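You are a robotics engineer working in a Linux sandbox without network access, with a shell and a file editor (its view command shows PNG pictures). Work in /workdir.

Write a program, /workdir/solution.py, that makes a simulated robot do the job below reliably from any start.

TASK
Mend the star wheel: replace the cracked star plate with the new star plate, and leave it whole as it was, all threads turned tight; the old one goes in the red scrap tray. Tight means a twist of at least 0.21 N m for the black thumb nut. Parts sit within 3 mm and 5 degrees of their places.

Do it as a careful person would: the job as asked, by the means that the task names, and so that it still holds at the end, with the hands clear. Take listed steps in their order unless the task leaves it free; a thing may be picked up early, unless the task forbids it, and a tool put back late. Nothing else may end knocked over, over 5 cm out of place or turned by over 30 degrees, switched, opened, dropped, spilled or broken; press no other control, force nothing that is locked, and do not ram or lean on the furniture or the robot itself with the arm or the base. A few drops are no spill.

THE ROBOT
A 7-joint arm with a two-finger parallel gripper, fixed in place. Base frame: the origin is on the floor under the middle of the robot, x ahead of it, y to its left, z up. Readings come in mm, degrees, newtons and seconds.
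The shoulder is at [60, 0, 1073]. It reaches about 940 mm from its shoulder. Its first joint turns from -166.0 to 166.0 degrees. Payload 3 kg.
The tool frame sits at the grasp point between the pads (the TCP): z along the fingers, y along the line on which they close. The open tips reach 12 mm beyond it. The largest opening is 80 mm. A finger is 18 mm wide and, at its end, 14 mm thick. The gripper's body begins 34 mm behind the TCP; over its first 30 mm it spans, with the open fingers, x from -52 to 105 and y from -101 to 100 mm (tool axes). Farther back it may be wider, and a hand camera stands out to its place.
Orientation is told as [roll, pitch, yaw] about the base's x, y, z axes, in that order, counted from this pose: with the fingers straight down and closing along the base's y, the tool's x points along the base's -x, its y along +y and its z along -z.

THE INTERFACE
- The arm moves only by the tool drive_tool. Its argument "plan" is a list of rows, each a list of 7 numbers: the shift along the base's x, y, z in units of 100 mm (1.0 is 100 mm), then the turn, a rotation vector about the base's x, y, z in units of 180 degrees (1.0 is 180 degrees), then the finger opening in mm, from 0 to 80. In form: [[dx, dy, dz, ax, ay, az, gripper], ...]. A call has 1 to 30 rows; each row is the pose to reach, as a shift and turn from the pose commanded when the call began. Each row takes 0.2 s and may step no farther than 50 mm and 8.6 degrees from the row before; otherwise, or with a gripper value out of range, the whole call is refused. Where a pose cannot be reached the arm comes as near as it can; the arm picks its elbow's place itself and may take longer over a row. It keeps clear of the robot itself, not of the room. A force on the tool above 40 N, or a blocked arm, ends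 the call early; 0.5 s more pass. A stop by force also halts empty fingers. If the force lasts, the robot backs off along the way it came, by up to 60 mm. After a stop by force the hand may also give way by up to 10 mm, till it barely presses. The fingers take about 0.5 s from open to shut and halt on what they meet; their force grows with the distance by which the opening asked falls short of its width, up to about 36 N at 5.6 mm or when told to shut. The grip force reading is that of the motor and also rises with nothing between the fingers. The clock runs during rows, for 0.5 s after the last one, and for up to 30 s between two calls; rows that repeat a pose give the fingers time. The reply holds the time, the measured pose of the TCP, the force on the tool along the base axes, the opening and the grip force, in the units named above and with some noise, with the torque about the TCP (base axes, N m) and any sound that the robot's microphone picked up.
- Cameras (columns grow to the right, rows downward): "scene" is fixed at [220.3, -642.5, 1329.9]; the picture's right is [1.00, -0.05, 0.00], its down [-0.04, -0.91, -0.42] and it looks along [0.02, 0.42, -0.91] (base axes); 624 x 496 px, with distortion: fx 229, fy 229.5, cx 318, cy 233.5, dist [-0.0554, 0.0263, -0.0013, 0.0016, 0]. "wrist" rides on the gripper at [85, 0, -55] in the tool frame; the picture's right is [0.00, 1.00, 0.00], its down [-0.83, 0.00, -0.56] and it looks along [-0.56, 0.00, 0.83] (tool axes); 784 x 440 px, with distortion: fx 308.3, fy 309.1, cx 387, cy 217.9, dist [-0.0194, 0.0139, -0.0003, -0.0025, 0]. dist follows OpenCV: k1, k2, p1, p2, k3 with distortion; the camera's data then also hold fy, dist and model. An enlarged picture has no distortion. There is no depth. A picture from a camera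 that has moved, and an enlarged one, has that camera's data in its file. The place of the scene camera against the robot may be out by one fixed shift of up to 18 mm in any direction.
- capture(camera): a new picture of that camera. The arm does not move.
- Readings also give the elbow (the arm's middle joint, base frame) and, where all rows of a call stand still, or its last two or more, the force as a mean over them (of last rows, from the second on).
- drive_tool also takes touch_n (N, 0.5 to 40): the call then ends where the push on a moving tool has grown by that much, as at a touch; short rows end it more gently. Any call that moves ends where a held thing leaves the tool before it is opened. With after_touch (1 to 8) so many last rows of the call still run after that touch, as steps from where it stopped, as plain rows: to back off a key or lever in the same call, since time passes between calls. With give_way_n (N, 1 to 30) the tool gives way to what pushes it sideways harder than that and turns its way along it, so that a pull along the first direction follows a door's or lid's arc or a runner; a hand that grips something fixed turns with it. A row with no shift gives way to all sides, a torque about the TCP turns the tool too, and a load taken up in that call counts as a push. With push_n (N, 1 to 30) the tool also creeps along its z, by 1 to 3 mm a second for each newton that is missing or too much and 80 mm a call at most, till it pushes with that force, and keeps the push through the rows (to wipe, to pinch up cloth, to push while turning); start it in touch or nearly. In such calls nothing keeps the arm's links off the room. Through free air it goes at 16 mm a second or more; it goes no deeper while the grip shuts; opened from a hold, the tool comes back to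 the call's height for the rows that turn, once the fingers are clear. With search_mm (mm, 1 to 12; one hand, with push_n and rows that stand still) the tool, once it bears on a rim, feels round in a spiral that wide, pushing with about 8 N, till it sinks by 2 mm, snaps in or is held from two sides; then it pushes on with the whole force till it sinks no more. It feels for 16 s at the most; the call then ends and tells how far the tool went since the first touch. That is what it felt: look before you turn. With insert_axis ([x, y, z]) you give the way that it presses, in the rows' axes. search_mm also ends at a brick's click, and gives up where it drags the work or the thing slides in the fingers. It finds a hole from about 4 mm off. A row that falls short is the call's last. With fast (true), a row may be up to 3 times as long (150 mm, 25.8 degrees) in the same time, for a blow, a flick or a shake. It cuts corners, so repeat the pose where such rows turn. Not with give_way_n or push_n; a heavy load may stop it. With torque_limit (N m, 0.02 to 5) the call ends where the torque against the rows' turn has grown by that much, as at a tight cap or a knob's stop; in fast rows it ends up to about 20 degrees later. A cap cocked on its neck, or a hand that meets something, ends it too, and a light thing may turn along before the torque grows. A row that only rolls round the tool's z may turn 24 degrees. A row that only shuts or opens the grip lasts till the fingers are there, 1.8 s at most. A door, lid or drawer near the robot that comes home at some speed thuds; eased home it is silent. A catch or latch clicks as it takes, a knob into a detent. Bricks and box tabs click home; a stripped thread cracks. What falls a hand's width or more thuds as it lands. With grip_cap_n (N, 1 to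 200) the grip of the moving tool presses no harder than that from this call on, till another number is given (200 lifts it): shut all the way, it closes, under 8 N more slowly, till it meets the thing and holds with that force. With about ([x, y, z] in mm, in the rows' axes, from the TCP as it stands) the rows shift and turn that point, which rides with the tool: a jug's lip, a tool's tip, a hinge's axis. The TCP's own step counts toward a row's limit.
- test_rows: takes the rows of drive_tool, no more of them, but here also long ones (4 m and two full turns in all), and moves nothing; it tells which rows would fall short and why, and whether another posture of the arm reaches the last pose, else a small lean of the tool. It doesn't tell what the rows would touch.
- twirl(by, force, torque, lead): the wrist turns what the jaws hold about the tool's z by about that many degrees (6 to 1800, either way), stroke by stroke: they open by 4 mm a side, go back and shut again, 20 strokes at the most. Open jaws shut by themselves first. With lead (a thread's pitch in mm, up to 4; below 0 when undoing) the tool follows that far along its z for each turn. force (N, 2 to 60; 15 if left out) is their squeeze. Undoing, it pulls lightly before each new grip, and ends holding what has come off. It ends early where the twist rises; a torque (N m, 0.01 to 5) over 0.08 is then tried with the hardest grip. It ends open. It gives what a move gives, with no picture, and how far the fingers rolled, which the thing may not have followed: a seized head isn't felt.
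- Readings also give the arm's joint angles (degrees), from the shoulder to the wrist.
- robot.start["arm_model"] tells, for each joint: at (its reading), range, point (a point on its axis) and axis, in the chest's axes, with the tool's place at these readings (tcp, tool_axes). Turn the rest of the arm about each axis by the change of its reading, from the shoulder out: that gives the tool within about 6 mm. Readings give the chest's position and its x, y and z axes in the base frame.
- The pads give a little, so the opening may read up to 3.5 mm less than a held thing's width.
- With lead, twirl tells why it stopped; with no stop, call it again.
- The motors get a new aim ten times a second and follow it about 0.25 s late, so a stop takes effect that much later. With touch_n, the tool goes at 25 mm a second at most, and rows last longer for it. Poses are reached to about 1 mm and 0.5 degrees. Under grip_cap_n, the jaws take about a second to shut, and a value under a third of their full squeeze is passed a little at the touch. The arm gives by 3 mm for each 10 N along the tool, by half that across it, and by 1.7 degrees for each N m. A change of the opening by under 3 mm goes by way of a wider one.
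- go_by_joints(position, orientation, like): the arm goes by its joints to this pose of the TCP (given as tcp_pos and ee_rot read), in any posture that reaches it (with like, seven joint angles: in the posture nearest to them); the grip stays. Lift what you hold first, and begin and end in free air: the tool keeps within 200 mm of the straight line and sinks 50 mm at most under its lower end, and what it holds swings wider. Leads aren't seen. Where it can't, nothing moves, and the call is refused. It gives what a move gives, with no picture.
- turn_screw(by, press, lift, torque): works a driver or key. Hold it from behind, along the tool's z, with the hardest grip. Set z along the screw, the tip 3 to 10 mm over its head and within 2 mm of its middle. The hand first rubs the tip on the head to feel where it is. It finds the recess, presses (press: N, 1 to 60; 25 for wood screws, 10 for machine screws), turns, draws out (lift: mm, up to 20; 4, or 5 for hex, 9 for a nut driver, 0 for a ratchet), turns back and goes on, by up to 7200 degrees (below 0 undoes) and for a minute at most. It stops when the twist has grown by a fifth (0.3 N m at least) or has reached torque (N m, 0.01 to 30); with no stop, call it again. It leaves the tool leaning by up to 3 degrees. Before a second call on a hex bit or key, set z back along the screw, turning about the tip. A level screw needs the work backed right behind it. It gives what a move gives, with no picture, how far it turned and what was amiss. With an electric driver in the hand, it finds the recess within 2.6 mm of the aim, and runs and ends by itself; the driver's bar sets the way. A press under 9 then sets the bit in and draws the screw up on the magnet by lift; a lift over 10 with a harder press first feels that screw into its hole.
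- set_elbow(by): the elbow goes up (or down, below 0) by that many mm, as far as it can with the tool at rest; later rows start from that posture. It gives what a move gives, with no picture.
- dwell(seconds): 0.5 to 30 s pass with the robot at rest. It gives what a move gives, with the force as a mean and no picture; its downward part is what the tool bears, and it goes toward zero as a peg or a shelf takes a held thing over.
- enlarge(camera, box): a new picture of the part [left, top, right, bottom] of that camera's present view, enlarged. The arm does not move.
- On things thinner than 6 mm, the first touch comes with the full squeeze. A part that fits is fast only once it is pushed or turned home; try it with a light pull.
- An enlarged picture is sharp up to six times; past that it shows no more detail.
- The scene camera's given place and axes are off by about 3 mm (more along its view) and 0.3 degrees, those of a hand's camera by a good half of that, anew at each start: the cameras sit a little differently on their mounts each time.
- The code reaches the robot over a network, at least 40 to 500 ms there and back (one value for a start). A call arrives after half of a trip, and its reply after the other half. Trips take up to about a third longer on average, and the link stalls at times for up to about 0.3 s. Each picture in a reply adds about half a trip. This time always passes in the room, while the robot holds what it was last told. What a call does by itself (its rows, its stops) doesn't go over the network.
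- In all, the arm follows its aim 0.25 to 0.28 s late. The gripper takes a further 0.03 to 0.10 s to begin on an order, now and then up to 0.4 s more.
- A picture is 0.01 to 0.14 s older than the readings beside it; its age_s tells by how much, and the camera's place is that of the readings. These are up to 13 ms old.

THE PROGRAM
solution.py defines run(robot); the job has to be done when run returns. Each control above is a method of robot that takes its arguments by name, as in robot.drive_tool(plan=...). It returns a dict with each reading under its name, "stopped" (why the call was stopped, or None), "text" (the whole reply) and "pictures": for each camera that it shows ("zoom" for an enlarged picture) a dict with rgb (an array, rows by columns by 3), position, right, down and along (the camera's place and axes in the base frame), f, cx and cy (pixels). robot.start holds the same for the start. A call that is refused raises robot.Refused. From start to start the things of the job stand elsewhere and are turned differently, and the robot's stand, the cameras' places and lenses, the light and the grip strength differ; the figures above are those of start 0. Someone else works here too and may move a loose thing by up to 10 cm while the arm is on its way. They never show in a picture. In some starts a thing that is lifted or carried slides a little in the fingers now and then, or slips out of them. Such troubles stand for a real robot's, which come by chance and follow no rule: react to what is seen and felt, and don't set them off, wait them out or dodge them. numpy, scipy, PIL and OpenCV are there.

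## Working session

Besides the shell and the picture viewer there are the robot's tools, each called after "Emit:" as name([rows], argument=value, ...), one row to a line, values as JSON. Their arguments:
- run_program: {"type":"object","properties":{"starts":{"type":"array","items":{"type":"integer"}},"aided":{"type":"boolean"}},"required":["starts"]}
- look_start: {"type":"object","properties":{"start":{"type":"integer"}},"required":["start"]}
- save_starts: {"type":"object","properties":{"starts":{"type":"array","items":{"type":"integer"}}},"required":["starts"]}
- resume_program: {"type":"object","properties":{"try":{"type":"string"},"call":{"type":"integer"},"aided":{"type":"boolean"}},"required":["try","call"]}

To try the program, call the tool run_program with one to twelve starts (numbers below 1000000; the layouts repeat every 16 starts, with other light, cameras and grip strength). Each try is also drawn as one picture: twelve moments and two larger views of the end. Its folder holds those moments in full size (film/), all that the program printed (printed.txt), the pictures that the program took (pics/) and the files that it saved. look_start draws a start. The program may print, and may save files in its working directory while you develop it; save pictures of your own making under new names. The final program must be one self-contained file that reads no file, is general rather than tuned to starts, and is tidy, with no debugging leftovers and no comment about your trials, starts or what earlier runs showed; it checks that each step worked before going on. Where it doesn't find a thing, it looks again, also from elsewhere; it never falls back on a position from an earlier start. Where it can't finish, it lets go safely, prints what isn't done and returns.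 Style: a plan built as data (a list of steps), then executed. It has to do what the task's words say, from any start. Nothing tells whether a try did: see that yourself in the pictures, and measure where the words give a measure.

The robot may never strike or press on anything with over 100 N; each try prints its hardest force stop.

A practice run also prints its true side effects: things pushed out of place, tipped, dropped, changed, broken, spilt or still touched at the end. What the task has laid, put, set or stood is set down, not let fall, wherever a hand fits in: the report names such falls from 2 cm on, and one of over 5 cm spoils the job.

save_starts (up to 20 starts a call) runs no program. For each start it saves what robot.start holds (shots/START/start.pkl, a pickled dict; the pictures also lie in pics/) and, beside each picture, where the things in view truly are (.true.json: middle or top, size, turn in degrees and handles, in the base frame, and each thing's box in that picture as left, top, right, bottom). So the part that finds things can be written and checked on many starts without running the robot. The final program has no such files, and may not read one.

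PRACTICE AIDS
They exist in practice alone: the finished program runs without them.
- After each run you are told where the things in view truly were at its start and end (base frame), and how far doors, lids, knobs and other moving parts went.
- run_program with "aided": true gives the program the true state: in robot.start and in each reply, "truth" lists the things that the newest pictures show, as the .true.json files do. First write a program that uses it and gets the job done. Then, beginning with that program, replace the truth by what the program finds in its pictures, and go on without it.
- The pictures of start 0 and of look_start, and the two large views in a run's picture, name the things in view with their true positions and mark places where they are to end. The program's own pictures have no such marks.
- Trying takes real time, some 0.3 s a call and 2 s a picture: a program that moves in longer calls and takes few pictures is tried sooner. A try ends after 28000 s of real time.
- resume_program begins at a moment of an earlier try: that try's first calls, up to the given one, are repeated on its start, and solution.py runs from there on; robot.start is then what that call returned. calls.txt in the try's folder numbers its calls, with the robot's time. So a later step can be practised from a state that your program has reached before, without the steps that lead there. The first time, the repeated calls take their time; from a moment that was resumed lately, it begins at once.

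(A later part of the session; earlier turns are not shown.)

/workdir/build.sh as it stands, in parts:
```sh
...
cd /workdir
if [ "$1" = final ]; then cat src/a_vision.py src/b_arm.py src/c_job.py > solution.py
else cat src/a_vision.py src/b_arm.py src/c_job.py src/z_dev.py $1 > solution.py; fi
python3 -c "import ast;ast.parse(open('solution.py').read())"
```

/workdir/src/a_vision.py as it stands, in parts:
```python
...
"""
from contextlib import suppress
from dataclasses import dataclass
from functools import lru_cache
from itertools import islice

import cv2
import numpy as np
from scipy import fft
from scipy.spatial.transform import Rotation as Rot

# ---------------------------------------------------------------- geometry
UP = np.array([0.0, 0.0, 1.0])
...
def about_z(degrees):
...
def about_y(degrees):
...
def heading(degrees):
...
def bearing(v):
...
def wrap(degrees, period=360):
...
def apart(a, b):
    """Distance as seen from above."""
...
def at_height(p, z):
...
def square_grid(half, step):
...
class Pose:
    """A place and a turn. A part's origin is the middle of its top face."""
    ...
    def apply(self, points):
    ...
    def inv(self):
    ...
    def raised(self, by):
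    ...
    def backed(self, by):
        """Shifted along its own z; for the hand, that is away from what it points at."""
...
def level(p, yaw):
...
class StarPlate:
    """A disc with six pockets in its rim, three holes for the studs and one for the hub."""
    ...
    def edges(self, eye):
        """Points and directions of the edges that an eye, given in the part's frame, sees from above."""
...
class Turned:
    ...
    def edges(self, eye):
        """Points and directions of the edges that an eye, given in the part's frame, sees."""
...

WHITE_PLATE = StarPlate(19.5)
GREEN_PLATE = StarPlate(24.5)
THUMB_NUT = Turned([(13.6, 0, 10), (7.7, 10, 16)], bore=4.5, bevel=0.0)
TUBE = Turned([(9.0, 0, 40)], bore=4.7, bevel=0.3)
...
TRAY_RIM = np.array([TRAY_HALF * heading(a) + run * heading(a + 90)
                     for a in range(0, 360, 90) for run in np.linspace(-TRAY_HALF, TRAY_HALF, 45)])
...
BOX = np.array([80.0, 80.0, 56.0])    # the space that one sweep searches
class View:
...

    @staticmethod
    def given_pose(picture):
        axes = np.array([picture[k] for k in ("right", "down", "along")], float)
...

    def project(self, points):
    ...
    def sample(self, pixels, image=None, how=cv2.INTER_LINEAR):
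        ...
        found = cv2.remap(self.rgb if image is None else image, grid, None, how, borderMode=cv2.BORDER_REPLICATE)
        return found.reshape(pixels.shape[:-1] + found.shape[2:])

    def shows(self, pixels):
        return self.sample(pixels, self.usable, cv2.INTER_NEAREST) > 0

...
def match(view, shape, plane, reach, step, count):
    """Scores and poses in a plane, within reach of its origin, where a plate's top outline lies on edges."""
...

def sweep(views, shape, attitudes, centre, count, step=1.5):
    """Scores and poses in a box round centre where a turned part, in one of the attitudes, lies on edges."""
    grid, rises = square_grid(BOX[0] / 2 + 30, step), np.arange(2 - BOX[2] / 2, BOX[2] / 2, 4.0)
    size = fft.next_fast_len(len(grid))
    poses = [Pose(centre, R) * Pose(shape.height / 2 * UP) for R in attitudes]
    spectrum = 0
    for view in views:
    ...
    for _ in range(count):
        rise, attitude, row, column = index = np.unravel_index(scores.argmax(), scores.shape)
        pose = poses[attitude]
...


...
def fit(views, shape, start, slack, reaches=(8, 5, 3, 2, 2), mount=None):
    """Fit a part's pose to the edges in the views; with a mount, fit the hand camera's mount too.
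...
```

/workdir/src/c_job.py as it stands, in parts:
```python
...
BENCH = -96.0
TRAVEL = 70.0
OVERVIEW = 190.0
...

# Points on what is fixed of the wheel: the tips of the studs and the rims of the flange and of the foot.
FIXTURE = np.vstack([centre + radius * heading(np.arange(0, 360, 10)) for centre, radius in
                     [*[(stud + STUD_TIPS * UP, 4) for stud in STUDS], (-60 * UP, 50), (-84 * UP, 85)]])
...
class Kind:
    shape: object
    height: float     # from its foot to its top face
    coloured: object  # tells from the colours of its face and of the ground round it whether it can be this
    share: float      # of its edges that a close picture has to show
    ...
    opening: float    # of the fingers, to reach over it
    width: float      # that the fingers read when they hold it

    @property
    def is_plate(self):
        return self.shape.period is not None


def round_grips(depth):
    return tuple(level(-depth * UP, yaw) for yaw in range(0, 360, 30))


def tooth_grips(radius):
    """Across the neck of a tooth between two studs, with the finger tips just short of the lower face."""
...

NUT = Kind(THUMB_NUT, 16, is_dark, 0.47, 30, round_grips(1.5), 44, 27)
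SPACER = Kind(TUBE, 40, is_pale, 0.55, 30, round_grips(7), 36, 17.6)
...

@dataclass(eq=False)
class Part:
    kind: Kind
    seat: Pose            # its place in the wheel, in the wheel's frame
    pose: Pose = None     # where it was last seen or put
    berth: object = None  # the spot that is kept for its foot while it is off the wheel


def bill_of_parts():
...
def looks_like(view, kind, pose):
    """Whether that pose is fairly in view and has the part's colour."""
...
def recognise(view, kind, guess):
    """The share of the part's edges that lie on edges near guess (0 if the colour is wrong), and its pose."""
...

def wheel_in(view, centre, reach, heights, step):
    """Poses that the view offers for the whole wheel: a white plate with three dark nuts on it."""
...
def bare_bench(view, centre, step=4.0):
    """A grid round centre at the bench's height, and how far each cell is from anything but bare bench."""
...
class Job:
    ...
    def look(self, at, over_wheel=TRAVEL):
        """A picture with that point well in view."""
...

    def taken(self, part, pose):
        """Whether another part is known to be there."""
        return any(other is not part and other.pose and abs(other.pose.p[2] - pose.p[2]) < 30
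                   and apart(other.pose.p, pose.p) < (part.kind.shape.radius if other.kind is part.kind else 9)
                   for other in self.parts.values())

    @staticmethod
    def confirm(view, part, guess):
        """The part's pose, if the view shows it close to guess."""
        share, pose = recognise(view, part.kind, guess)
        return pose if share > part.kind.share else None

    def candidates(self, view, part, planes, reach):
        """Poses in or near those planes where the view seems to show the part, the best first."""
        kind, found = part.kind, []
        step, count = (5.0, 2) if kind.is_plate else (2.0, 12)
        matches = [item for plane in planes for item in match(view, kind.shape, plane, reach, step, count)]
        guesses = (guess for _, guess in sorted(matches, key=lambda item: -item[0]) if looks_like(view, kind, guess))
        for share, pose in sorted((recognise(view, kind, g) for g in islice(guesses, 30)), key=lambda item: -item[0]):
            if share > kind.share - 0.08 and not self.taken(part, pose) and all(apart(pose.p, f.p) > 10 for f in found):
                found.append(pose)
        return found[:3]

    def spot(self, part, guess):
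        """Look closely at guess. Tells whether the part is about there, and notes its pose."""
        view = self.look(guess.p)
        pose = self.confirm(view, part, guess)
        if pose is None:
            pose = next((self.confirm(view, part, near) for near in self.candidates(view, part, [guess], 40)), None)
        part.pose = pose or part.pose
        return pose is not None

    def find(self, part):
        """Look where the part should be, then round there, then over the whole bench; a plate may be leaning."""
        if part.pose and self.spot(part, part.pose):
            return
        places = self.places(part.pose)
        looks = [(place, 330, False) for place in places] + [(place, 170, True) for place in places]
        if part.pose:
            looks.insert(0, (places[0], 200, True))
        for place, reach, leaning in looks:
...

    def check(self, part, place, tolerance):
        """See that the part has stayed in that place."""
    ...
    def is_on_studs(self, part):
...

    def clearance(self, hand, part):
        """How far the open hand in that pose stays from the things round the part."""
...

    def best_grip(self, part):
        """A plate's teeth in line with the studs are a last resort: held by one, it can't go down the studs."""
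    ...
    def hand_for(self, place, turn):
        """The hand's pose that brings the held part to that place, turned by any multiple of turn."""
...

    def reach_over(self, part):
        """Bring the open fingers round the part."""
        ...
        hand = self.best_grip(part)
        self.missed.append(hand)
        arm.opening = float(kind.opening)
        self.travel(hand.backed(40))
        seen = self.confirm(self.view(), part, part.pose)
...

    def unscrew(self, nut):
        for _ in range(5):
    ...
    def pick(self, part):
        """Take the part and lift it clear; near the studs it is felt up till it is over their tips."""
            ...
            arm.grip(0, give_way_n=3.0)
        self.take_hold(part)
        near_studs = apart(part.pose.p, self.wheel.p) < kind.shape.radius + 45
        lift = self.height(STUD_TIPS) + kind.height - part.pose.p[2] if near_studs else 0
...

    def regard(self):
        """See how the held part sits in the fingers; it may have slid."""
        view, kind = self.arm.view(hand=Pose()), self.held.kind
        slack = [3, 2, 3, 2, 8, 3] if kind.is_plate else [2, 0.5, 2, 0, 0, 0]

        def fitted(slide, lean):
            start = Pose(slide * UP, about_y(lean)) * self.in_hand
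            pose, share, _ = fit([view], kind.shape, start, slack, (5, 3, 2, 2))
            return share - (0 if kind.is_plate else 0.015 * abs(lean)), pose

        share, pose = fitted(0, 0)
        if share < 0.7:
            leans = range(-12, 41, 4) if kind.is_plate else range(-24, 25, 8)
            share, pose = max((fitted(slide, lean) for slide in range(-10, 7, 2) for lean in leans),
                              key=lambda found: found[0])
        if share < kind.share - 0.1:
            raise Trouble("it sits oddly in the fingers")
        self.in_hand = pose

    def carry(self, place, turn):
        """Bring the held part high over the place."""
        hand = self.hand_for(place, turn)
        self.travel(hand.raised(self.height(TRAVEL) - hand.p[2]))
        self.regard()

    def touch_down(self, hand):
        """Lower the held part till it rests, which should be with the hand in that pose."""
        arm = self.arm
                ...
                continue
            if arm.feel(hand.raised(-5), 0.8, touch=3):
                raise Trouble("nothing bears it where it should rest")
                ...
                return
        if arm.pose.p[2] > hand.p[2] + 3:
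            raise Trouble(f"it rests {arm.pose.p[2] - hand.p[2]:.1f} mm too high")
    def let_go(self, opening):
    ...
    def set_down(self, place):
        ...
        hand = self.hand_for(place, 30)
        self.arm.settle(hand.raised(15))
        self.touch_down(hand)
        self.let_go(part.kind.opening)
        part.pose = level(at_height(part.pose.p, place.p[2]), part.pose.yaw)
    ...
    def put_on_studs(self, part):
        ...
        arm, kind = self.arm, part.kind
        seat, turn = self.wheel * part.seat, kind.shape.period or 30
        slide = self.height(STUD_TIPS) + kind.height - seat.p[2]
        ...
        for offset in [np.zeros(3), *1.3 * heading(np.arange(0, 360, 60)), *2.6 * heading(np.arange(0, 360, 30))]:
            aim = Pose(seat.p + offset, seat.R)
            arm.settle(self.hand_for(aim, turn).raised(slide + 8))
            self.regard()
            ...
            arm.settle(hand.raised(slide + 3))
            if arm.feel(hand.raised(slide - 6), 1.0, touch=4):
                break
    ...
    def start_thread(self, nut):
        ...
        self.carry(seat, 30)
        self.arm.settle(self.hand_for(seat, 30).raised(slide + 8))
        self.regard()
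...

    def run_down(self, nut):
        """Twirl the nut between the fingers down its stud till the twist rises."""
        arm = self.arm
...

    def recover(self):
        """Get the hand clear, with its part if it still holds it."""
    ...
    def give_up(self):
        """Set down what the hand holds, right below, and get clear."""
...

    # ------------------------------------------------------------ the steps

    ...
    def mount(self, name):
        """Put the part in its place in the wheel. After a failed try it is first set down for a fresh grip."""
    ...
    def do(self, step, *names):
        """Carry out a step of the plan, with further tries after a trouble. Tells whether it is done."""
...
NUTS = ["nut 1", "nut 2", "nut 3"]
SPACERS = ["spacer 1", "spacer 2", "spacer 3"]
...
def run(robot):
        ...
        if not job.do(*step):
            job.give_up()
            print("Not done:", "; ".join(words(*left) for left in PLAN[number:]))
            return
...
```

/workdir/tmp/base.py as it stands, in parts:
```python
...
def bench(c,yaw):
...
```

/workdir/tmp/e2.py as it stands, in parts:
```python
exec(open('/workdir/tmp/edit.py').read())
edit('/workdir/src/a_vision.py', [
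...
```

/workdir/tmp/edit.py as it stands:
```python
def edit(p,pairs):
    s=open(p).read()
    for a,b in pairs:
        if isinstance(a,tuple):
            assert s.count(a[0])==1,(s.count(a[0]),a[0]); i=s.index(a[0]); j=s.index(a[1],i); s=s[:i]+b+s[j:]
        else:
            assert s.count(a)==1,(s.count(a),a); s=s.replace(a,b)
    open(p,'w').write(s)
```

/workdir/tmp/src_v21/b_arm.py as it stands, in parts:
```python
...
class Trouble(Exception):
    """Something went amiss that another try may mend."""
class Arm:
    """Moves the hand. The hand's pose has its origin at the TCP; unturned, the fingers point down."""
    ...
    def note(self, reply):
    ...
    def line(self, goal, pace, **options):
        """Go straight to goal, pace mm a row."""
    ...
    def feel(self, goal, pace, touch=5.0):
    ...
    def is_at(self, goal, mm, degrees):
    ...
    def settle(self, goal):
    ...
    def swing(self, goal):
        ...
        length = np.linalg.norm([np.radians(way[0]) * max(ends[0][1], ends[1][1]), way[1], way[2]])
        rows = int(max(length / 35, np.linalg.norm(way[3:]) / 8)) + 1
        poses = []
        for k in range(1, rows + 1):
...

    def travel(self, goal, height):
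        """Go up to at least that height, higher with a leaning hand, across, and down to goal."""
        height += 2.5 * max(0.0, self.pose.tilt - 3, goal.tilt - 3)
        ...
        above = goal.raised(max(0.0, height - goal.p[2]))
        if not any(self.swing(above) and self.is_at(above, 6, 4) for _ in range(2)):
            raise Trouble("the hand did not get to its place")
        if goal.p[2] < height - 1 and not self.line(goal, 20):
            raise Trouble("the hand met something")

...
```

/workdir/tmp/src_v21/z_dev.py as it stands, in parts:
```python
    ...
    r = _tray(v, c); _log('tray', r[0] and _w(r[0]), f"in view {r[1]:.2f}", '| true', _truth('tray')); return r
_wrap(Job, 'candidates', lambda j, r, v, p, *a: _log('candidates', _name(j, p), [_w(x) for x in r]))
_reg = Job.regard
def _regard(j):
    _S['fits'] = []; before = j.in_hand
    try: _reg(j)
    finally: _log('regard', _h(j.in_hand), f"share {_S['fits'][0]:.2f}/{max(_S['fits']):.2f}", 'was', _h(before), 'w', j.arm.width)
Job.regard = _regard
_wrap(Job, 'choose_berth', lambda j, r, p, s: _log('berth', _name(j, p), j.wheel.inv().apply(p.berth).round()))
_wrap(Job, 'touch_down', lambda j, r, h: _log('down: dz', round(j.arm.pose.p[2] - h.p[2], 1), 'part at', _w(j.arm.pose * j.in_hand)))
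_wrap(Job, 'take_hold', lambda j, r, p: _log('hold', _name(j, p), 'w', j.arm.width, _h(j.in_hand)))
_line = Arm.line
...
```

```bash
cd /workdir && cp -r src tmp/src_mid && python3 - <<'EOF'
exec(open('tmp/edit.py').read())
edit('src/b_arm.py', [
("        rows = int(max(length / 35, np.linalg.norm(way[3:]) / 8)) + 1\n",
 "        rows = int(max(length / 35, (abs(way[3]) + np.linalg.norm(way[4:])) / 8)) + 1\n"),
("""        if not any(self.swing(above) and self.is_at(above, 6, 4) for _ in range(2)):
            raise""", """        if not any(self.swing(above) and self.is_at(above, 6, 4) for _ in range(2)):
            if not self.holding:
                self.unwind(height + 100)
            raise"""),
("    def travel(self, goal, height):\n", '''    def unwind(self, height):
        """At that height, take up a posture in which all joints have room."""
        self.rise(height)
        out = bearing(self.pose.p - self.shoulder)
        self.note(self.robot.go_by_joints(position=at_height(self.shoulder + 520 * heading(out), height).tolist(),
                                          orientation=[0.0, 0.0, out], like=[out, 20, 0, 120, 0, 40, 0]))

    def travel(self, goal, height):
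'''),
])
edit('src/a_vision.py', [
('''WHITE_PLATE = StarPlate(19.5)
''', '''def middle(shape, pose):
    return pose.apply(-shape.height / 2 * UP)


def lying(shape, centre, yaw, tilt):
    """A turned part's pose with its middle at centre, toppled by tilt with its foot toward the yaw's heading."""
    return Pose(centre, about_z(yaw) * about_y(-tilt)) * Pose(shape.height / 2 * UP)


WHITE_PLATE = StarPlate(19.5)
'''),
('''def sweep(views, shape, attitudes, centre, count, step=1.5):
    """Scores and poses in a box round centre where a turned part, in one of the attitudes, lies on edges."""
''', '''def sweep(views, shape, lies, centre, count, step=1.5):
    """Poses in a box round centre where a turned part, in one of its lies (yaw, tilt), best meets edges."""
'''),
("    poses = [Pose(centre, R) * Pose(shape.height / 2 * UP) for R in attitudes]\n", "    poses = [lying(shape, centre, *lie) for lie in lies]\n"),
(("        rise, attitude, row, column = index", "    return found\n\n\ndef trace"), '''        rise, lie, row, column = np.unravel_index(scores.argmax(), scores.shape)
        found.append(Pose(grid[row, column] + rises[rise] * UP) * poses[lie])
        scores[rise, lie][apart(grid, grid[row, column]) < 4] = 0
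        scores[:, lie] *= 0.9    # gives the other lies their turn
'''),
])
edit('src/c_job.py', [
("    height: float     # from its foot to its top face\n", ""),
('''    width: float      # that the fingers read when they hold it

    @property
    def is_plate(self):
        return self.shape.period is not None
''', '''    width: float      # that the fingers read when they hold it
    lies: tuple = ()  # the ways (yaw, tilt) in which a turned part can come to rest

    @property
    def height(self):
        return self.shape.height

    @property
    def is_plate(self):
        return isinstance(self.shape, StarPlate)
'''),
(("NUT = Kind(THUMB_NUT", "\n\n@dataclass(eq=False)"), '''NUT = Kind(THUMB_NUT, is_dark, 0.47, 30, round_grips(1.5), 44, 27,
           ((0, 0), (0, 180), *product(range(0, 360, 20), (47, 90))))
SPACER = Kind(TUBE, is_pale, 0.55, 30, round_grips(7), 36, 17.6, ((0, 0), *product(range(0, 180, 10), (90,))))
WHITE = Kind(WHITE_PLATE, is_pale, 0.62, 100, tooth_grips(67.5), 57, 44)
GREEN = Kind(GREEN_PLATE, is_green, 0.62, 100, tooth_grips(67), 46, 34)
'''),
('''    berth: object = None  # the spot that is kept for its foot while it is off the wheel
''', '''    berth: object = None  # the spot that is kept for its foot while it is off the wheel
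    astray: bool = False  # whether it is a turned part that may have fallen over, which one picture can't tell
'''),
('''def wheel_in(view''', '''def sightings(views, kind, centres, count, least_share):
    """Poses in the boxes round those centres where the views agree on a turned part, the best first."""
    shape, found = kind.shape, []
    for guess in (guess for centre in centres for guess in sweep(views, shape, kind.lies, centre, count)):
        pose, share, _ = fit(views, shape, guess, [2, 2, 2, 0, 0, 5], (3, 2, 2))
        shown = np.concatenate([view.shows(view.project(pose.apply(shape.edges(pose.inv().apply(view.pose.p))[0])))
                                for view in views])
        if share > least_share and shown.mean() > 0.6:
            found.append(((share - 0.4) * shown.sum(), pose))
    return [pose for _, pose in sorted(found, key=lambda item: -item[0])]


def rescue_grips(part):
    """Ways to take a turned part however it lies: poses of the hand, each with its span and its drawback."""
    shape, axis = part.kind.shape, part.pose.R.apply(UP)
    centre, points = middle(shape, part.pose), part.pose.apply(shape.points)
    for yaw in bearing(axis) + np.arange(0, 360, 30 if abs(axis[2]) > 0.9 else 90):
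        length, span, _ = np.ptp(about_z(-yaw).apply(points), axis=0)
        leeway = 14 if length > 30 else 4
        for shift, lean in product((0, -leeway, leeway), (0, -15, 15, -30, 30)):
            z = max(points[:, 2].min() + 15.5 + abs(lean) / 15, points[:, 2].max() - 7)
            hand = Pose(at_height(centre + shift * heading(yaw), z), about_z(yaw) * about_y(lean))
            yield hand, span, 3 * (abs(lean) + abs(shift) + abs(span - part.kind.width))


def wheel_in(view'''),
(("    @staticmethod\n    def planes(", "    def check(self"), '''    def taken(self, part, pose):
        """Whether another part is known to be there."""
        offsets = [(other.kind, middle(other.kind.shape, other.pose) - middle(part.kind.shape, pose))
                   for other in self.parts.values() if other is not part and other.pose]
        return any(abs(off[2]) < 30 and apart(off, 0) < (kind.shape.radius if kind is part.kind else 9)
                   for kind, off in offsets)

    def shortlist(self, part, poses):
        """The first few of the poses that are distinct and not those of other parts."""
        shape, found = part.kind.shape, []
        for pose in poses:
            if not self.taken(part, pose) and all(apart(middle(shape, pose), middle(shape, f)) > 10 for f in found):
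                found.append(pose)
        return found[:3]

    @staticmethod
    def confirm(view, part, guess):
        """The part's pose, if the view shows it close to guess."""
        share, pose = recognise(view, part.kind, guess)
        return pose if share > part.kind.share else None

    def plates_in(self, view, part, planes, reach):
        """Poses in or near those planes where the view seems to show the plate, the best first."""
        kind = part.kind
        matches = [item for plane in planes for item in match(view, kind.shape, plane, reach, 5.0, 2)]
        guesses = (guess for _, guess in sorted(matches, key=lambda item: -item[0]) if looks_like(view, kind, guess))
        found = sorted((recognise(view, kind, guess) for guess in islice(guesses, 30)), key=lambda item: -item[0])
        return self.shortlist(part, [pose for share, pose in found if share > kind.share - 0.08])

    def examine(self, part, at, close):
        """Poses round that point where three pictures, close or from high up, agree on the turned part."""
        at, side = at_height(at, self.height(-50)), heading(self.wheel.yaw + 90)
        views = [self.look(at + shift * side, TRAVEL if close else OVERVIEW) for shift in (-90, 0, 90)]
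        floor = at_height(at, self.height(BENCH) + 2 + BOX[2] / 2)
        centres = list(floor + square_grid(0 if close else 160, BOX[0]).reshape(-1, 3))
        centres += [centre + BOX[2] * UP for centre in centres if apart(centre, self.wheel.p) < 130]
        count, least_share = (30, 0.72) if close else (4, 0.6)
        return self.shortlist(part, sightings(views, part.kind, centres, count, least_share))

    def spot(self, part, guess):
        """Look closely at guess. Tells whether the part is about there, and notes its pose."""
        pose = None
        if not part.astray:
            view = self.look(guess.p)
            pose = self.confirm(view, part, guess)
        if pose is None and part.kind.is_plate:
            pose = next((self.confirm(view, part, near) for near in self.plates_in(view, part, [guess], 40)), None)
        elif pose is None:
            pose = next(iter(self.examine(part, middle(part.kind.shape, guess), close=True)), None)
            part.astray = pose is None or pose.tilt > 20
        part.pose = pose or part.pose
        return pose is not None

    def guesses(self, part):
        """Poses that the part may have, from looks round its last place and over the whole bench."""
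        places = self.places(part.pose)
        if not part.kind.is_plate:
            for place in places:
                yield from self.examine(part, place, close=False)
            return
        flat, leaning = (0,), (0, 15, 30, 45)
        looks = [(places[0], 200, leaning)] if part.pose else []
        looks += [(place, 330, flat) for place in places] + [(place, 170, leaning) for place in places]
        for place, reach, tilts in looks:
            planes = [Pose(place + z * UP, Rot.from_rotvec(tilt * heading(way), degrees=True))
                      for tilt in tilts for way in np.linspace(0, 360, tilt // 3 + 1, endpoint=False)
                      for z in range(10 - 2 * tilt, 125 + 2 * tilt, 20)]
            yield from self.plates_in(self.look(place, OVERVIEW), part, planes, reach)

    def find(self, part):
        """Look where the part should be, and failing that search for it."""
        if not (part.pose and self.spot(part, part.pose) or any(self.spot(part, g) for g in self.guesses(part))):
            raise Trouble("it is nowhere to be seen")

'''),
(("    def clearance(self", "    def best_grip"), '''    def clearance(self, hand, part, opening=None):
        """How far the open hand in that pose stays from the things round the part."""
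        things = [other.pose.apply(points) for other in self.parts.values() if other is not part and other.pose
                  for points in (other.kind.shape.points, other.kind.shape.face)]
        x, y, z = hand.inv().apply(np.vstack([*things, self.tray.apply(TRAY_RIM), self.wheel.apply(FIXTURE)])).T
        out, taper = abs(y) - (opening or part.kind.opening) / 2, np.clip(z / 40, 0, 1)
        gaps = [np.max([abs(x) - 9 - 4 * taper, -out, out - 14 - 15 * taper, 4 * (-12 - z)], 0).min()]
        for front, back, side, under in HAND_BLOCKS:
            corners = hand.apply(list(product((front, back), (-side, side), (under,))))
            gaps.append(np.max([front - x, x - back, abs(y) - side, under - z], 0).min())
            gaps.append(corners[:, 2].min() - self.height(BENCH))
        return min(gaps)

    def awkwardness(self, hand, part, opening=None):
        """Low for a pose of the hand that is clear of things, in easy reach, and faces away from the robot."""
        out = apart(hand.p, self.arm.shoulder)
        missed = sum(apart(hand.p, m.p) < 5 and abs(wrap(hand.yaw - m.yaw)) < 15 for m in self.missed)
        return (abs(wrap(hand.yaw - self.wheel.yaw)) + 30 * max(0, 8 - self.clearance(hand, part, opening))
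                + 10 * max(0, out - 770, 320 - out) + 150 * missed)

'''),
('''# Points on what is fixed''', '''# The hand's palm, body, back and camera in its own frame: the ends in x, the half width and the underside.
HAND_BLOCKS = [(-21, 21, 102, 34), (-35, 35, 102, 46), (0, 52, 20, 43), (-105, 0, 25, 43)]

# Points on what is fixed'''),
(("    def reach_over(self", "    def unscrew"), '''    def close_in(self, hand):
        """Feel the last of the way to that pose, round a part."""
        self.missed.append(hand)
        self.arm.settle(hand.backed(18))
        self.arm.feel(hand, 2.5)
        if not self.arm.is_at(hand, 3.5, 4):
            raise Trouble("the fingers did not get round it")

    def reach_over(self, part):
        """Find the part and bring the open fingers round it."""
        kind = part.kind
        self.find(part)
        if not kind.is_plate:
            self.rescue(part)
            axis = self.wheel.apply(part.seat.p) if self.is_on_studs(part) else part.pose.p
            part.pose = level(at_height(axis, part.pose.p[2]), self.wheel.yaw)
        hand = self.best_grip(part)
        self.missed.append(hand)
        self.arm.opening = float(kind.opening)
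        self.travel(hand.backed(40))
        seen = self.confirm(self.view(), part, part.pose)
        if seen is None or apart(seen.p, part.pose.p) > 6:
            raise Trouble("it is no longer there")
        self.close_in(hand)

    def take_hold(self, part, width):
        arm = self.arm
        if abs(arm.width - width) > 3.5:
            raise Trouble(f"the fingers shut to {arm.width:.1f} mm")
        arm.least_width = width - 6
        self.held, self.in_hand, self.missed = part, arm.pose.inv() * part.pose, []
        if not part.kind.is_plate and not part.astray:
            self.in_hand = Pose(self.in_hand.p * [1, 0, 1])

'''),
("        self.missed.append(hand)\n        self.arm.settle(hand.backed(18))\n", "        self.arm.settle(hand.backed(18))\n"),
("        self.take_hold(part)\n", "        self.take_hold(part, kind.width)\n"),
(("    def regard(self", "    def carry("), '''    def regard(self):
        """See how the held part sits in the fingers; it may have slid. Tells whether the picture shows it."""
        view, kind = self.arm.view(hand=Pose()), self.held.kind
        slack, leans = ([3, 2, 3, 2, 8, 3], range(-12, 41, 4)) if kind.is_plate else ([2, 0.5, 2, 0, 0, 0], [0])

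        def fitted(slide, lean):
            return fit([view], kind.shape, Pose(slide * UP, about_y(lean)) * self.in_hand, slack, (5, 3, 2, 2))[:2]

        pose, share = fitted(0, 0)
        if share < 0.7:
            pose, share = max((fitted(*shift) for shift in product(range(-10, 7, 2), leans)), key=lambda f: f[1])
        if share > kind.share - 0.1:
            self.in_hand = pose
        return self.in_hand is pose

    def line_up(self, place, turn, height):
        """Hold the part that high over the place, by a fresh look at it. Gives the hand's pose at the place."""
        self.arm.settle(self.hand_for(place, turn).raised(height + 5))
        if not self.regard():
            raise Trouble("it sits oddly in the fingers")
        hand = self.hand_for(place, turn)
        self.arm.settle(hand.raised(height))
        return hand

'''),
("    def touch_down(self, hand):\n", "    def touch_down(self, hand, leeway=3):\n"),
("            if arm.feel(hand.raised(-5), 0.8, touch=3):", "            if arm.feel(hand.raised(-2 - leeway), 0.8, touch=3):"),
("        if arm.pose.p[2] > hand.p[2] + 3:", "        if arm.pose.p[2] > hand.p[2] + leeway:"),
("""        self.arm.settle(hand.raised(15))
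        self.touch_down(hand)
""", """        self.arm.settle(hand.raised(15))
        self.touch_down(hand, leeway=9)
"""),
("kind.shape.period or 30", "kind.shape.period"),
(("            aim = Pose(seat.p + offset, seat.R)\n", "            if arm.feel(hand.raised(slide - 6)"), "            hand = self.line_up(Pose(seat.p + offset, seat.R), turn, slide + 3)\n"),
(("        self.arm.settle(self.hand_for(seat, 30).raised(slide + 8))", "\n    def run_down"), "        self.touch_down(self.line_up(seat, 30, slide + 3).raised(slide - 2))\n"),
(("    def recover(self", "    # ------------------------------------------------------------ the steps"), '''    def put_down(self):
        """Set down what the hand holds, right below, and get clear."""
        arm = self.arm
        if self.held and arm.holding:
            arm.feel(Pose(at_height(arm.pose.p, self.height(BENCH)), arm.pose.R), 3, touch=4)
        if self.held:
            self.held.astray = not self.held.kind.is_plate
        self.let_go(max(arm.width + 8, 44))

    def recover(self):
        """Get the hand clear, with its part if it still holds it well."""
        arm = self.arm
        if self.held and arm.holding and not self.held.astray:
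            arm.feel(arm.pose.raised(max(0.0, self.height(TRAVEL) - arm.pose.p[2])), 4, touch=15)
        else:
            self.put_down()

    # ------------------------------------------------------------ standing up what has fallen

    def open_spot(self):
        """The middle of the widest bare patch of the bench that is in easy reach, either side of the wheel."""
        patches = []
        for side in (-1, 1):
            place = self.wheel.apply([-180, 280 * side, BENCH])
            grid, free = bare_bench(self.look(place, OVERVIEW), place)
            free = free * (abs(apart(grid, self.arm.shoulder) - 540) < 130)
            patches.append((free.max(), grid.reshape(-1, 3)[free.argmax()]))
        return max(patches, key=lambda patch: patch[0])[1]

    def seize(self, part, hand, span, lift):
        """Take a fallen part with the hand in that pose, and draw it back."""
        arm = self.arm
        if self.clearance(hand, part, span + 14) < -3:
            raise Trouble("the hand can't get at it")
        self.missed.append(hand)
        arm.opening, part.astray = span + 14, True
        self.travel(hand.backed(100))
        self.close_in(hand)
        arm.grip(0, give_way_n=3.0)
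        self.take_hold(part, span)
        if not arm.feel(arm.pose.backed(lift), 4, touch=10):
            raise Trouble("it catches on something")

    def lay_down(self, part):
        """Lower the held part to the bench as it hangs, and leave it to settle."""
        arm = self.arm
        lowest = (arm.pose * self.in_hand).apply(part.kind.shape.points)[:, 2].min()
        self.touch_down(arm.pose.raised(self.height(BENCH) - lowest), leeway=9)
        self.let_go(arm.width + 20)

    def shift(self, part, spot, turn, yaw):
        """Lay the part at the spot, turned back by turn; if its turn doesn't matter, with the hand at that yaw."""
        hand, span, _ = min(rescue_grips(part), key=lambda g: self.awkwardness(g[0], part, g[1] + 14) + g[2])
        centre = middle(part.kind.shape, part.pose)
        self.seize(part, hand, span, 100)
        self.travel(level(spot + 55 * UP, yaw - hand.yaw if turn is None else -turn) * Pose(-centre) * hand)
        self.lay_down(part)

    def tip(self, part, yaw):
        """Take the lying part with the hand leaning one way, and set it down with the hand leaning the other."""
        arm, kind, tilt = self.arm, part.kind, part.pose.tilt
        part.pose = lying(kind.shape, middle(kind.shape, part.pose), yaw, tilt)
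        point = at_height(part.pose.apply(kind.grips[0].p), self.height(BENCH) + 17.5)
        self.seize(part, Pose(point, about_z(yaw) * about_y(-30)), kind.width, 45)
        goal = Pose(arm.pose.p, about_z(yaw) * about_y(min(tilt - 30, 52)))
        if not (arm.line(goal, 10) and arm.is_at(goal, 6, 4)):
            raise Trouble("the hand did not get to its place")
        self.lay_down(part)

    def rescue(self, part):
        """Bring a turned part that has fallen over, or into a corner, to an open spot and stand it up there."""
        spot = None
        for _ in range(8):
            tilt = part.pose.tilt
            if tilt < 20 and (self.is_on_studs(part) or self.clearance(self.best_grip(part), part) > 0):
                return
            spot = self.open_spot() if spot is None else spot
            yaw = bearing(spot - self.arm.shoulder) + 90    # the wrist can lean farthest sideways
            turn = wrap(bearing(part.pose.R.apply(-UP)) - yaw, 180 if part.kind is SPACER else 360)
            turn = turn if 20 < tilt < 160 else None
            if tilt > 20 and apart(middle(part.kind.shape, part.pose), spot) < 40 and abs(turn or 0) < 25:
                self.tip(part, yaw + (turn or 0))
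            else:
                self.shift(part, spot, turn, yaw)
            self.find(part)
        raise Trouble("it does not stay upright")

'''),
("""            job.give_up()
""", """            if job.wheel:
                job.do(Job.put_down)
"""),
])
edit('src/a_vision.py', [("from contextlib import suppress\n", ""), ("from itertools import islice\n", "from itertools import islice, product\n")])
edit('src/z_dev.py', [
("_wrap(Job, 'candidates', lambda j, r, v, p, *a: _log('candidates', _name(j, p), [_w(x) for x in r]))\n",
 """_wrap(Job, 'plates_in', lambda j, r, v, p, *a: _log('candidates', _name(j, p), [_w(x) for x in r]))
_ex = Job.examine
def _examine(j, p, at, close):
    _S['fits'] = []; r = _ex(j, p, at, close); sh = p.kind.shape
    _log('examine', _name(j, p), 'close' if close else 'far', j.wheel.inv().apply(at).round(), f"top share {max(_S['fits']):.2f}",
         [(j.wheel.inv().apply(middle(sh, x)).round(1).tolist(), round(x.tilt), round(wrap(bearing(x.R.apply(-UP)) - j.wheel.yaw))) for x in r],
         '| true', [(j.wheel.inv().apply(t['centre']).round(1).tolist(), t['tilt']) for t in _S['truth'] if _name(j, p).split()[0] in t['name']])
    return r
Job.examine = _examine
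_wrap(Job, 'open_spot', lambda j, r: _log('spot', j.wheel.inv().apply(r).round()))
_sz = Job.seize
def _seize(j, p, hand, span, lift):
    _log('seize', _w(hand), 'tilt', round(hand.tilt), 'span', round(span), 'clear', round(j.clearance(hand, p, span + 14), 1)); _sz(j, p, hand, span, lift)
Job.seize = _seize
_wrap(Arm, 'unwind', lambda a, r, h: _log('UNWIND', _w(a.pose)))
"""),
("    try: _reg(j)\n", "    try: return _reg(j)\n"),
("lambda j, r, h: _log('down", "lambda j, r, h, *a: _log('down"),
("lambda j, r, p: _log('hold'", "lambda j, r, p, w: _log('hold'"),
])
EOF
./build.sh && python3 -m pyflakes solution.py 2>&1 | head; cat tmp/probe.py | head -60
```

```text
python3.13: No module named pyflakes
_note = Arm.note
def _note2(a, r): _note(a, r); a.q = r['joint angles']; a.elbow = r['elbow']
Arm.note = _note2
def probe(j, yaw, th):
    a = j.arm; a.opening = 36.0
    p = j.wheel.apply([-190, 0, BENCH])
    goal = Pose(p + 70 * UP, about_z(j.wheel.yaw + float(yaw)) * about_y(float(th)))
    try:
        j.travel(goal)
    except Trouble as e:
        _log('PROBE', yaw, th, 'unreachable', e, _w(a.pose), a.q); j.travel(level(at_height(p, j.height(150)), j.wheel.yaw)); return
    a.feel(goal.raised(-68), 3, touch=4)
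    _log('PROBE', yaw, th, 'touch at', round(a.pose.p[2] - j.height(BENCH), 1), 'tilt', round(a.pose.tilt, 1), a.stopped[:40], 'T', a.torque, 'q', a.q)
    j.robot.capture(camera='scene')
    a.line(a.pose.raised(30), 10)
PLAN = [(Job.survey,)] + [(probe, y, t) for y, t in [('90','-15'),('90','-25'),('90','-35'),('90','-45'),('90','45'),('90','60'),('90','70'),('90','80'),('-90','70'), ('-90','0'),('-135','70'),('180','0'),('180','60'),('135','0'),('135','70')]]
```

```bash
cd /workdir && python3 - <<'EOF'
exec(open('tmp/edit.py').read())
edit('src/a_vision.py', [("from scipy import fft\n", "from scipy import fft\nfrom scipy.spatial import KDTree\n")])
edit('src/c_job.py', [
(("    def clearance(self", "        out, taper"), '''    def obstacles(self, part):
        """Points on the tops of all the things but that part."""
        others = [other.pose.apply(points) for other in self.parts.values() if other is not part and other.pose
                  for points in (other.kind.shape.points, other.kind.shape.face)]
        return np.vstack([*others, self.tray.apply(TRAY_RIM), self.wheel.apply(FIXTURE)])

    def clearance(self, hand, part, opening=None):
        """How far the open hand in that pose stays from the things round the part."""
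        x, y, z = hand.inv().apply(self.obstacles(part)).T
'''),
(("    def open_spot(self", "    def seize("), '''    def open_spot(self, part):
        """A spot in easy reach, either side of the wheel, with bare bench round it and room for a leaning hand."""
        obstacles, spots = KDTree(self.obstacles(part)[:, :2]), []
        for side in (-1, 1):
            place = self.wheel.apply([-180, 280 * side, BENCH])
            grid, free = bare_bench(self.look(place, OVERVIEW), place)
            room = np.minimum(2 * free, obstacles.query(grid[..., :2])[0])
            room[abs(apart(grid, self.arm.shoulder) - 540) > 130] = 0
            spots.append((room.max(), grid.reshape(-1, 3)[room.argmax()]))
        return max(spots, key=lambda spot: spot[0])[1]

'''),
("    def tip(self, part, yaw):", "    def tip(self, part, spot, yaw):"),
("        goal = Pose(arm.pose.p, about_z(yaw)", "        goal = Pose(at_height(spot, arm.pose.p[2]), about_z(yaw)"),
("self.tip(part, yaw + (turn or 0))", "self.tip(part, spot, yaw + (turn or 0))"),
("self.open_spot() if", "self.open_spot(part) if"),
])
edit('src/z_dev.py', [("lambda j, r: _log('spot'", "lambda j, r, p: _log('spot'")])
EOF
cat > tmp/fumble2.py <<'EOF'


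# dev: let nuts and spacers fall at chosen moments of their carries (once per listed step)
import random as _rnd
_follow = Arm.follow
_P = globals().get('_P', 0.3)
def _follow2(a, poses, **k):
    j = _S['job']
    if j.held and not j.held.kind.is_plate and not j.held.astray and a.least_width > 0 and len(poses) > 1:
        name = _name(j, j.held) + str(j.parts["new plate"].pose.p[2] > j.height(-60))
        rng = _S.setdefault('rng', _rnd.Random(int(abs(a.mount.p[0] * 1e6))))
        if name not in _S: _S[name] = rng.randrange(0, 5)
        _S[name] -= 1
        if _S[name] == -1:
            n = rng.randrange(1, len(poses) + 1)
            _follow(a, poses[:n], **k)
            _log('FUMBLE', name, _w(a.pose * j.in_hand))
            keep = a.least_width; a.grip(j.held.kind.opening); a.least_width = keep + 30
            raise Trouble("(dropped on purpose)")
    return _follow(a, poses, **k)
Arm.follow = _follow2
EOF
cat > tmp/t1.py <<'EOF'


# dev: make parts fall over, then rescue them
import random as _rnd
def fall(j, name):
    if _S.get(name): return
    _S[name] = 1
    rng = _S.setdefault('rng', _rnd.Random(int(abs(j.arm.mount.p[0] * 1e6))))
    part = j.parts[name]; a = j.arm
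    n = int(name[-1])
    j.pick(part)
    if part.kind is NUT:
        u, v = [(-160, -20), (-200, -130), (rng.uniform(-60, 10), rng.uniform(-40, 40))][n - 1]; lean = rng.choice([35, 55]) if n < 3 else rng.choice([0, 20]); h = rng.uniform(-60, -20) if n < 3 else 60
    else:
        u, v = [(-215, 20), (-110, -40), (rng.uniform(-50, 10), rng.uniform(-25, 25))][n - 1]; lean = rng.choice([0, 10]) if n == 3 else 20; h = 70 if n > 2 else rng.uniform(-30, 0)
    j.travel(Pose(j.wheel.apply([u, v, h + lean * .5]), about_z(j.wheel.yaw + (90 if lean else 0)) * about_y(lean)))
    a.grip(50); a.least_width = 100; j.recover()
PLAN = PLAN[:3] + [s for n in NUTS for s in [(fall, n), (Job.lay_aside, n)]] + [(Job.lay_aside, "white plate")] + [s for n in SPACERS for s in [(fall, n), (Job.lay_aside, n)]]
TRIES = 3
EOF
./build.sh tmp/t1.py
```

```text
(no output)
```

Emit:
run_program(starts=[0,13], aided=true)

```text
start 0: the program ran to its end; ended at 1916 s after 927 calls; force stops 0; side effects: none; picture: runs/024_start0/film.png
truly, at the start (base frame, mm): new star plate middle [693.0, -382.0, 763.0], turned -123.0 degrees; spacer middle [456.0, -572.0, 806.0], turned -135.0 degrees; white star plate middle [491.0, -562.0, 831.0], turned -135.0 degrees; black thumb nut middle [518.0, -588.0, 844.0], turned -135.0 degrees; black thumb nut middle [501.0, -526.0, 844.0], turned -135.0 degrees; black thumb nut middle [456.0, -572.0, 844.0], turned -135.0 degrees; cracked star plate middle [491.0, -562.0, 781.0], turned -135.0 degrees; red scrap tray top [297.0, -750.0, 744.0], turned -135.0 degrees
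truly, at the end (base frame, mm): 
lay aside nut 1: the fingers shut to 0.1 mm
lay aside nut 3: it slipped out of the fingers
The wheel is mended.

start 13: the program ran to its end; ended at 1691 s after 717 calls; force stops 0; side effects: none; picture: runs/024_start13/film.png
truly, at the start (base frame, mm): new star plate middle [240.0, 622.0, 763.0], turned -33.0 degrees; spacer middle [447.0, 447.0, 806.0], turned -45.0 degrees; white star plate middle [421.0, 421.0, 831.0], turned -45.0 degrees; black thumb nut middle [447.0, 447.0, 844.0], turned -45.0 degrees; black thumb nut middle [385.0, 430.0, 844.0], turned -45.0 degrees; black thumb nut middle [430.0, 385.0, 844.0], turned -45.0 degrees; cracked star plate middle [421.0, 421.0, 781.0], turned -45.0 degrees; red scrap tray top [608.0, 226.0, 744.0], turned -45.0 degrees; scrap tray middle [608.0, 226.0, 754.0], turned -45.0 degrees
truly, at the end (base frame, mm): new star plate middle [240.0, 622.0, 763.0], turned -33.0 degrees; spacer middle [416.0, 192.0, 760.0], turned 8.0 degrees; spacer middle [326.0, 286.0, 760.0], turned -172.0 degrees; spacer middle [430.0, 385.0, 806.0], turned -45.0 degrees; white star plate middle [207.0, 416.0, 745.0], turned -46.0 degrees; black thumb nut middle [321.0, 309.0, 748.0], turned -109.0 degrees; black thumb nut middle [393.0, 269.0, 748.0], turned 72.0 degrees; black thumb nut middle [354.0, 217.0, 748.0], turned -138.0 degrees; cracked star plate middle [421.0, 421.0, 781.0], turned -45.0 degrees; red scrap tray top [608.0, 226.0, 744.0], turned -45.0 degrees; scrap tray middle [608.0, 226.0, 754.0], turned -45.0 degrees
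lay aside spacer 2: the hand did not get to its place
lay aside spacer 2: the hand did not get to its place
lay aside spacer 2: the hand did not get to its place
Not done: lay aside spacer 2; fall spacer 3; lay aside spacer 3
```

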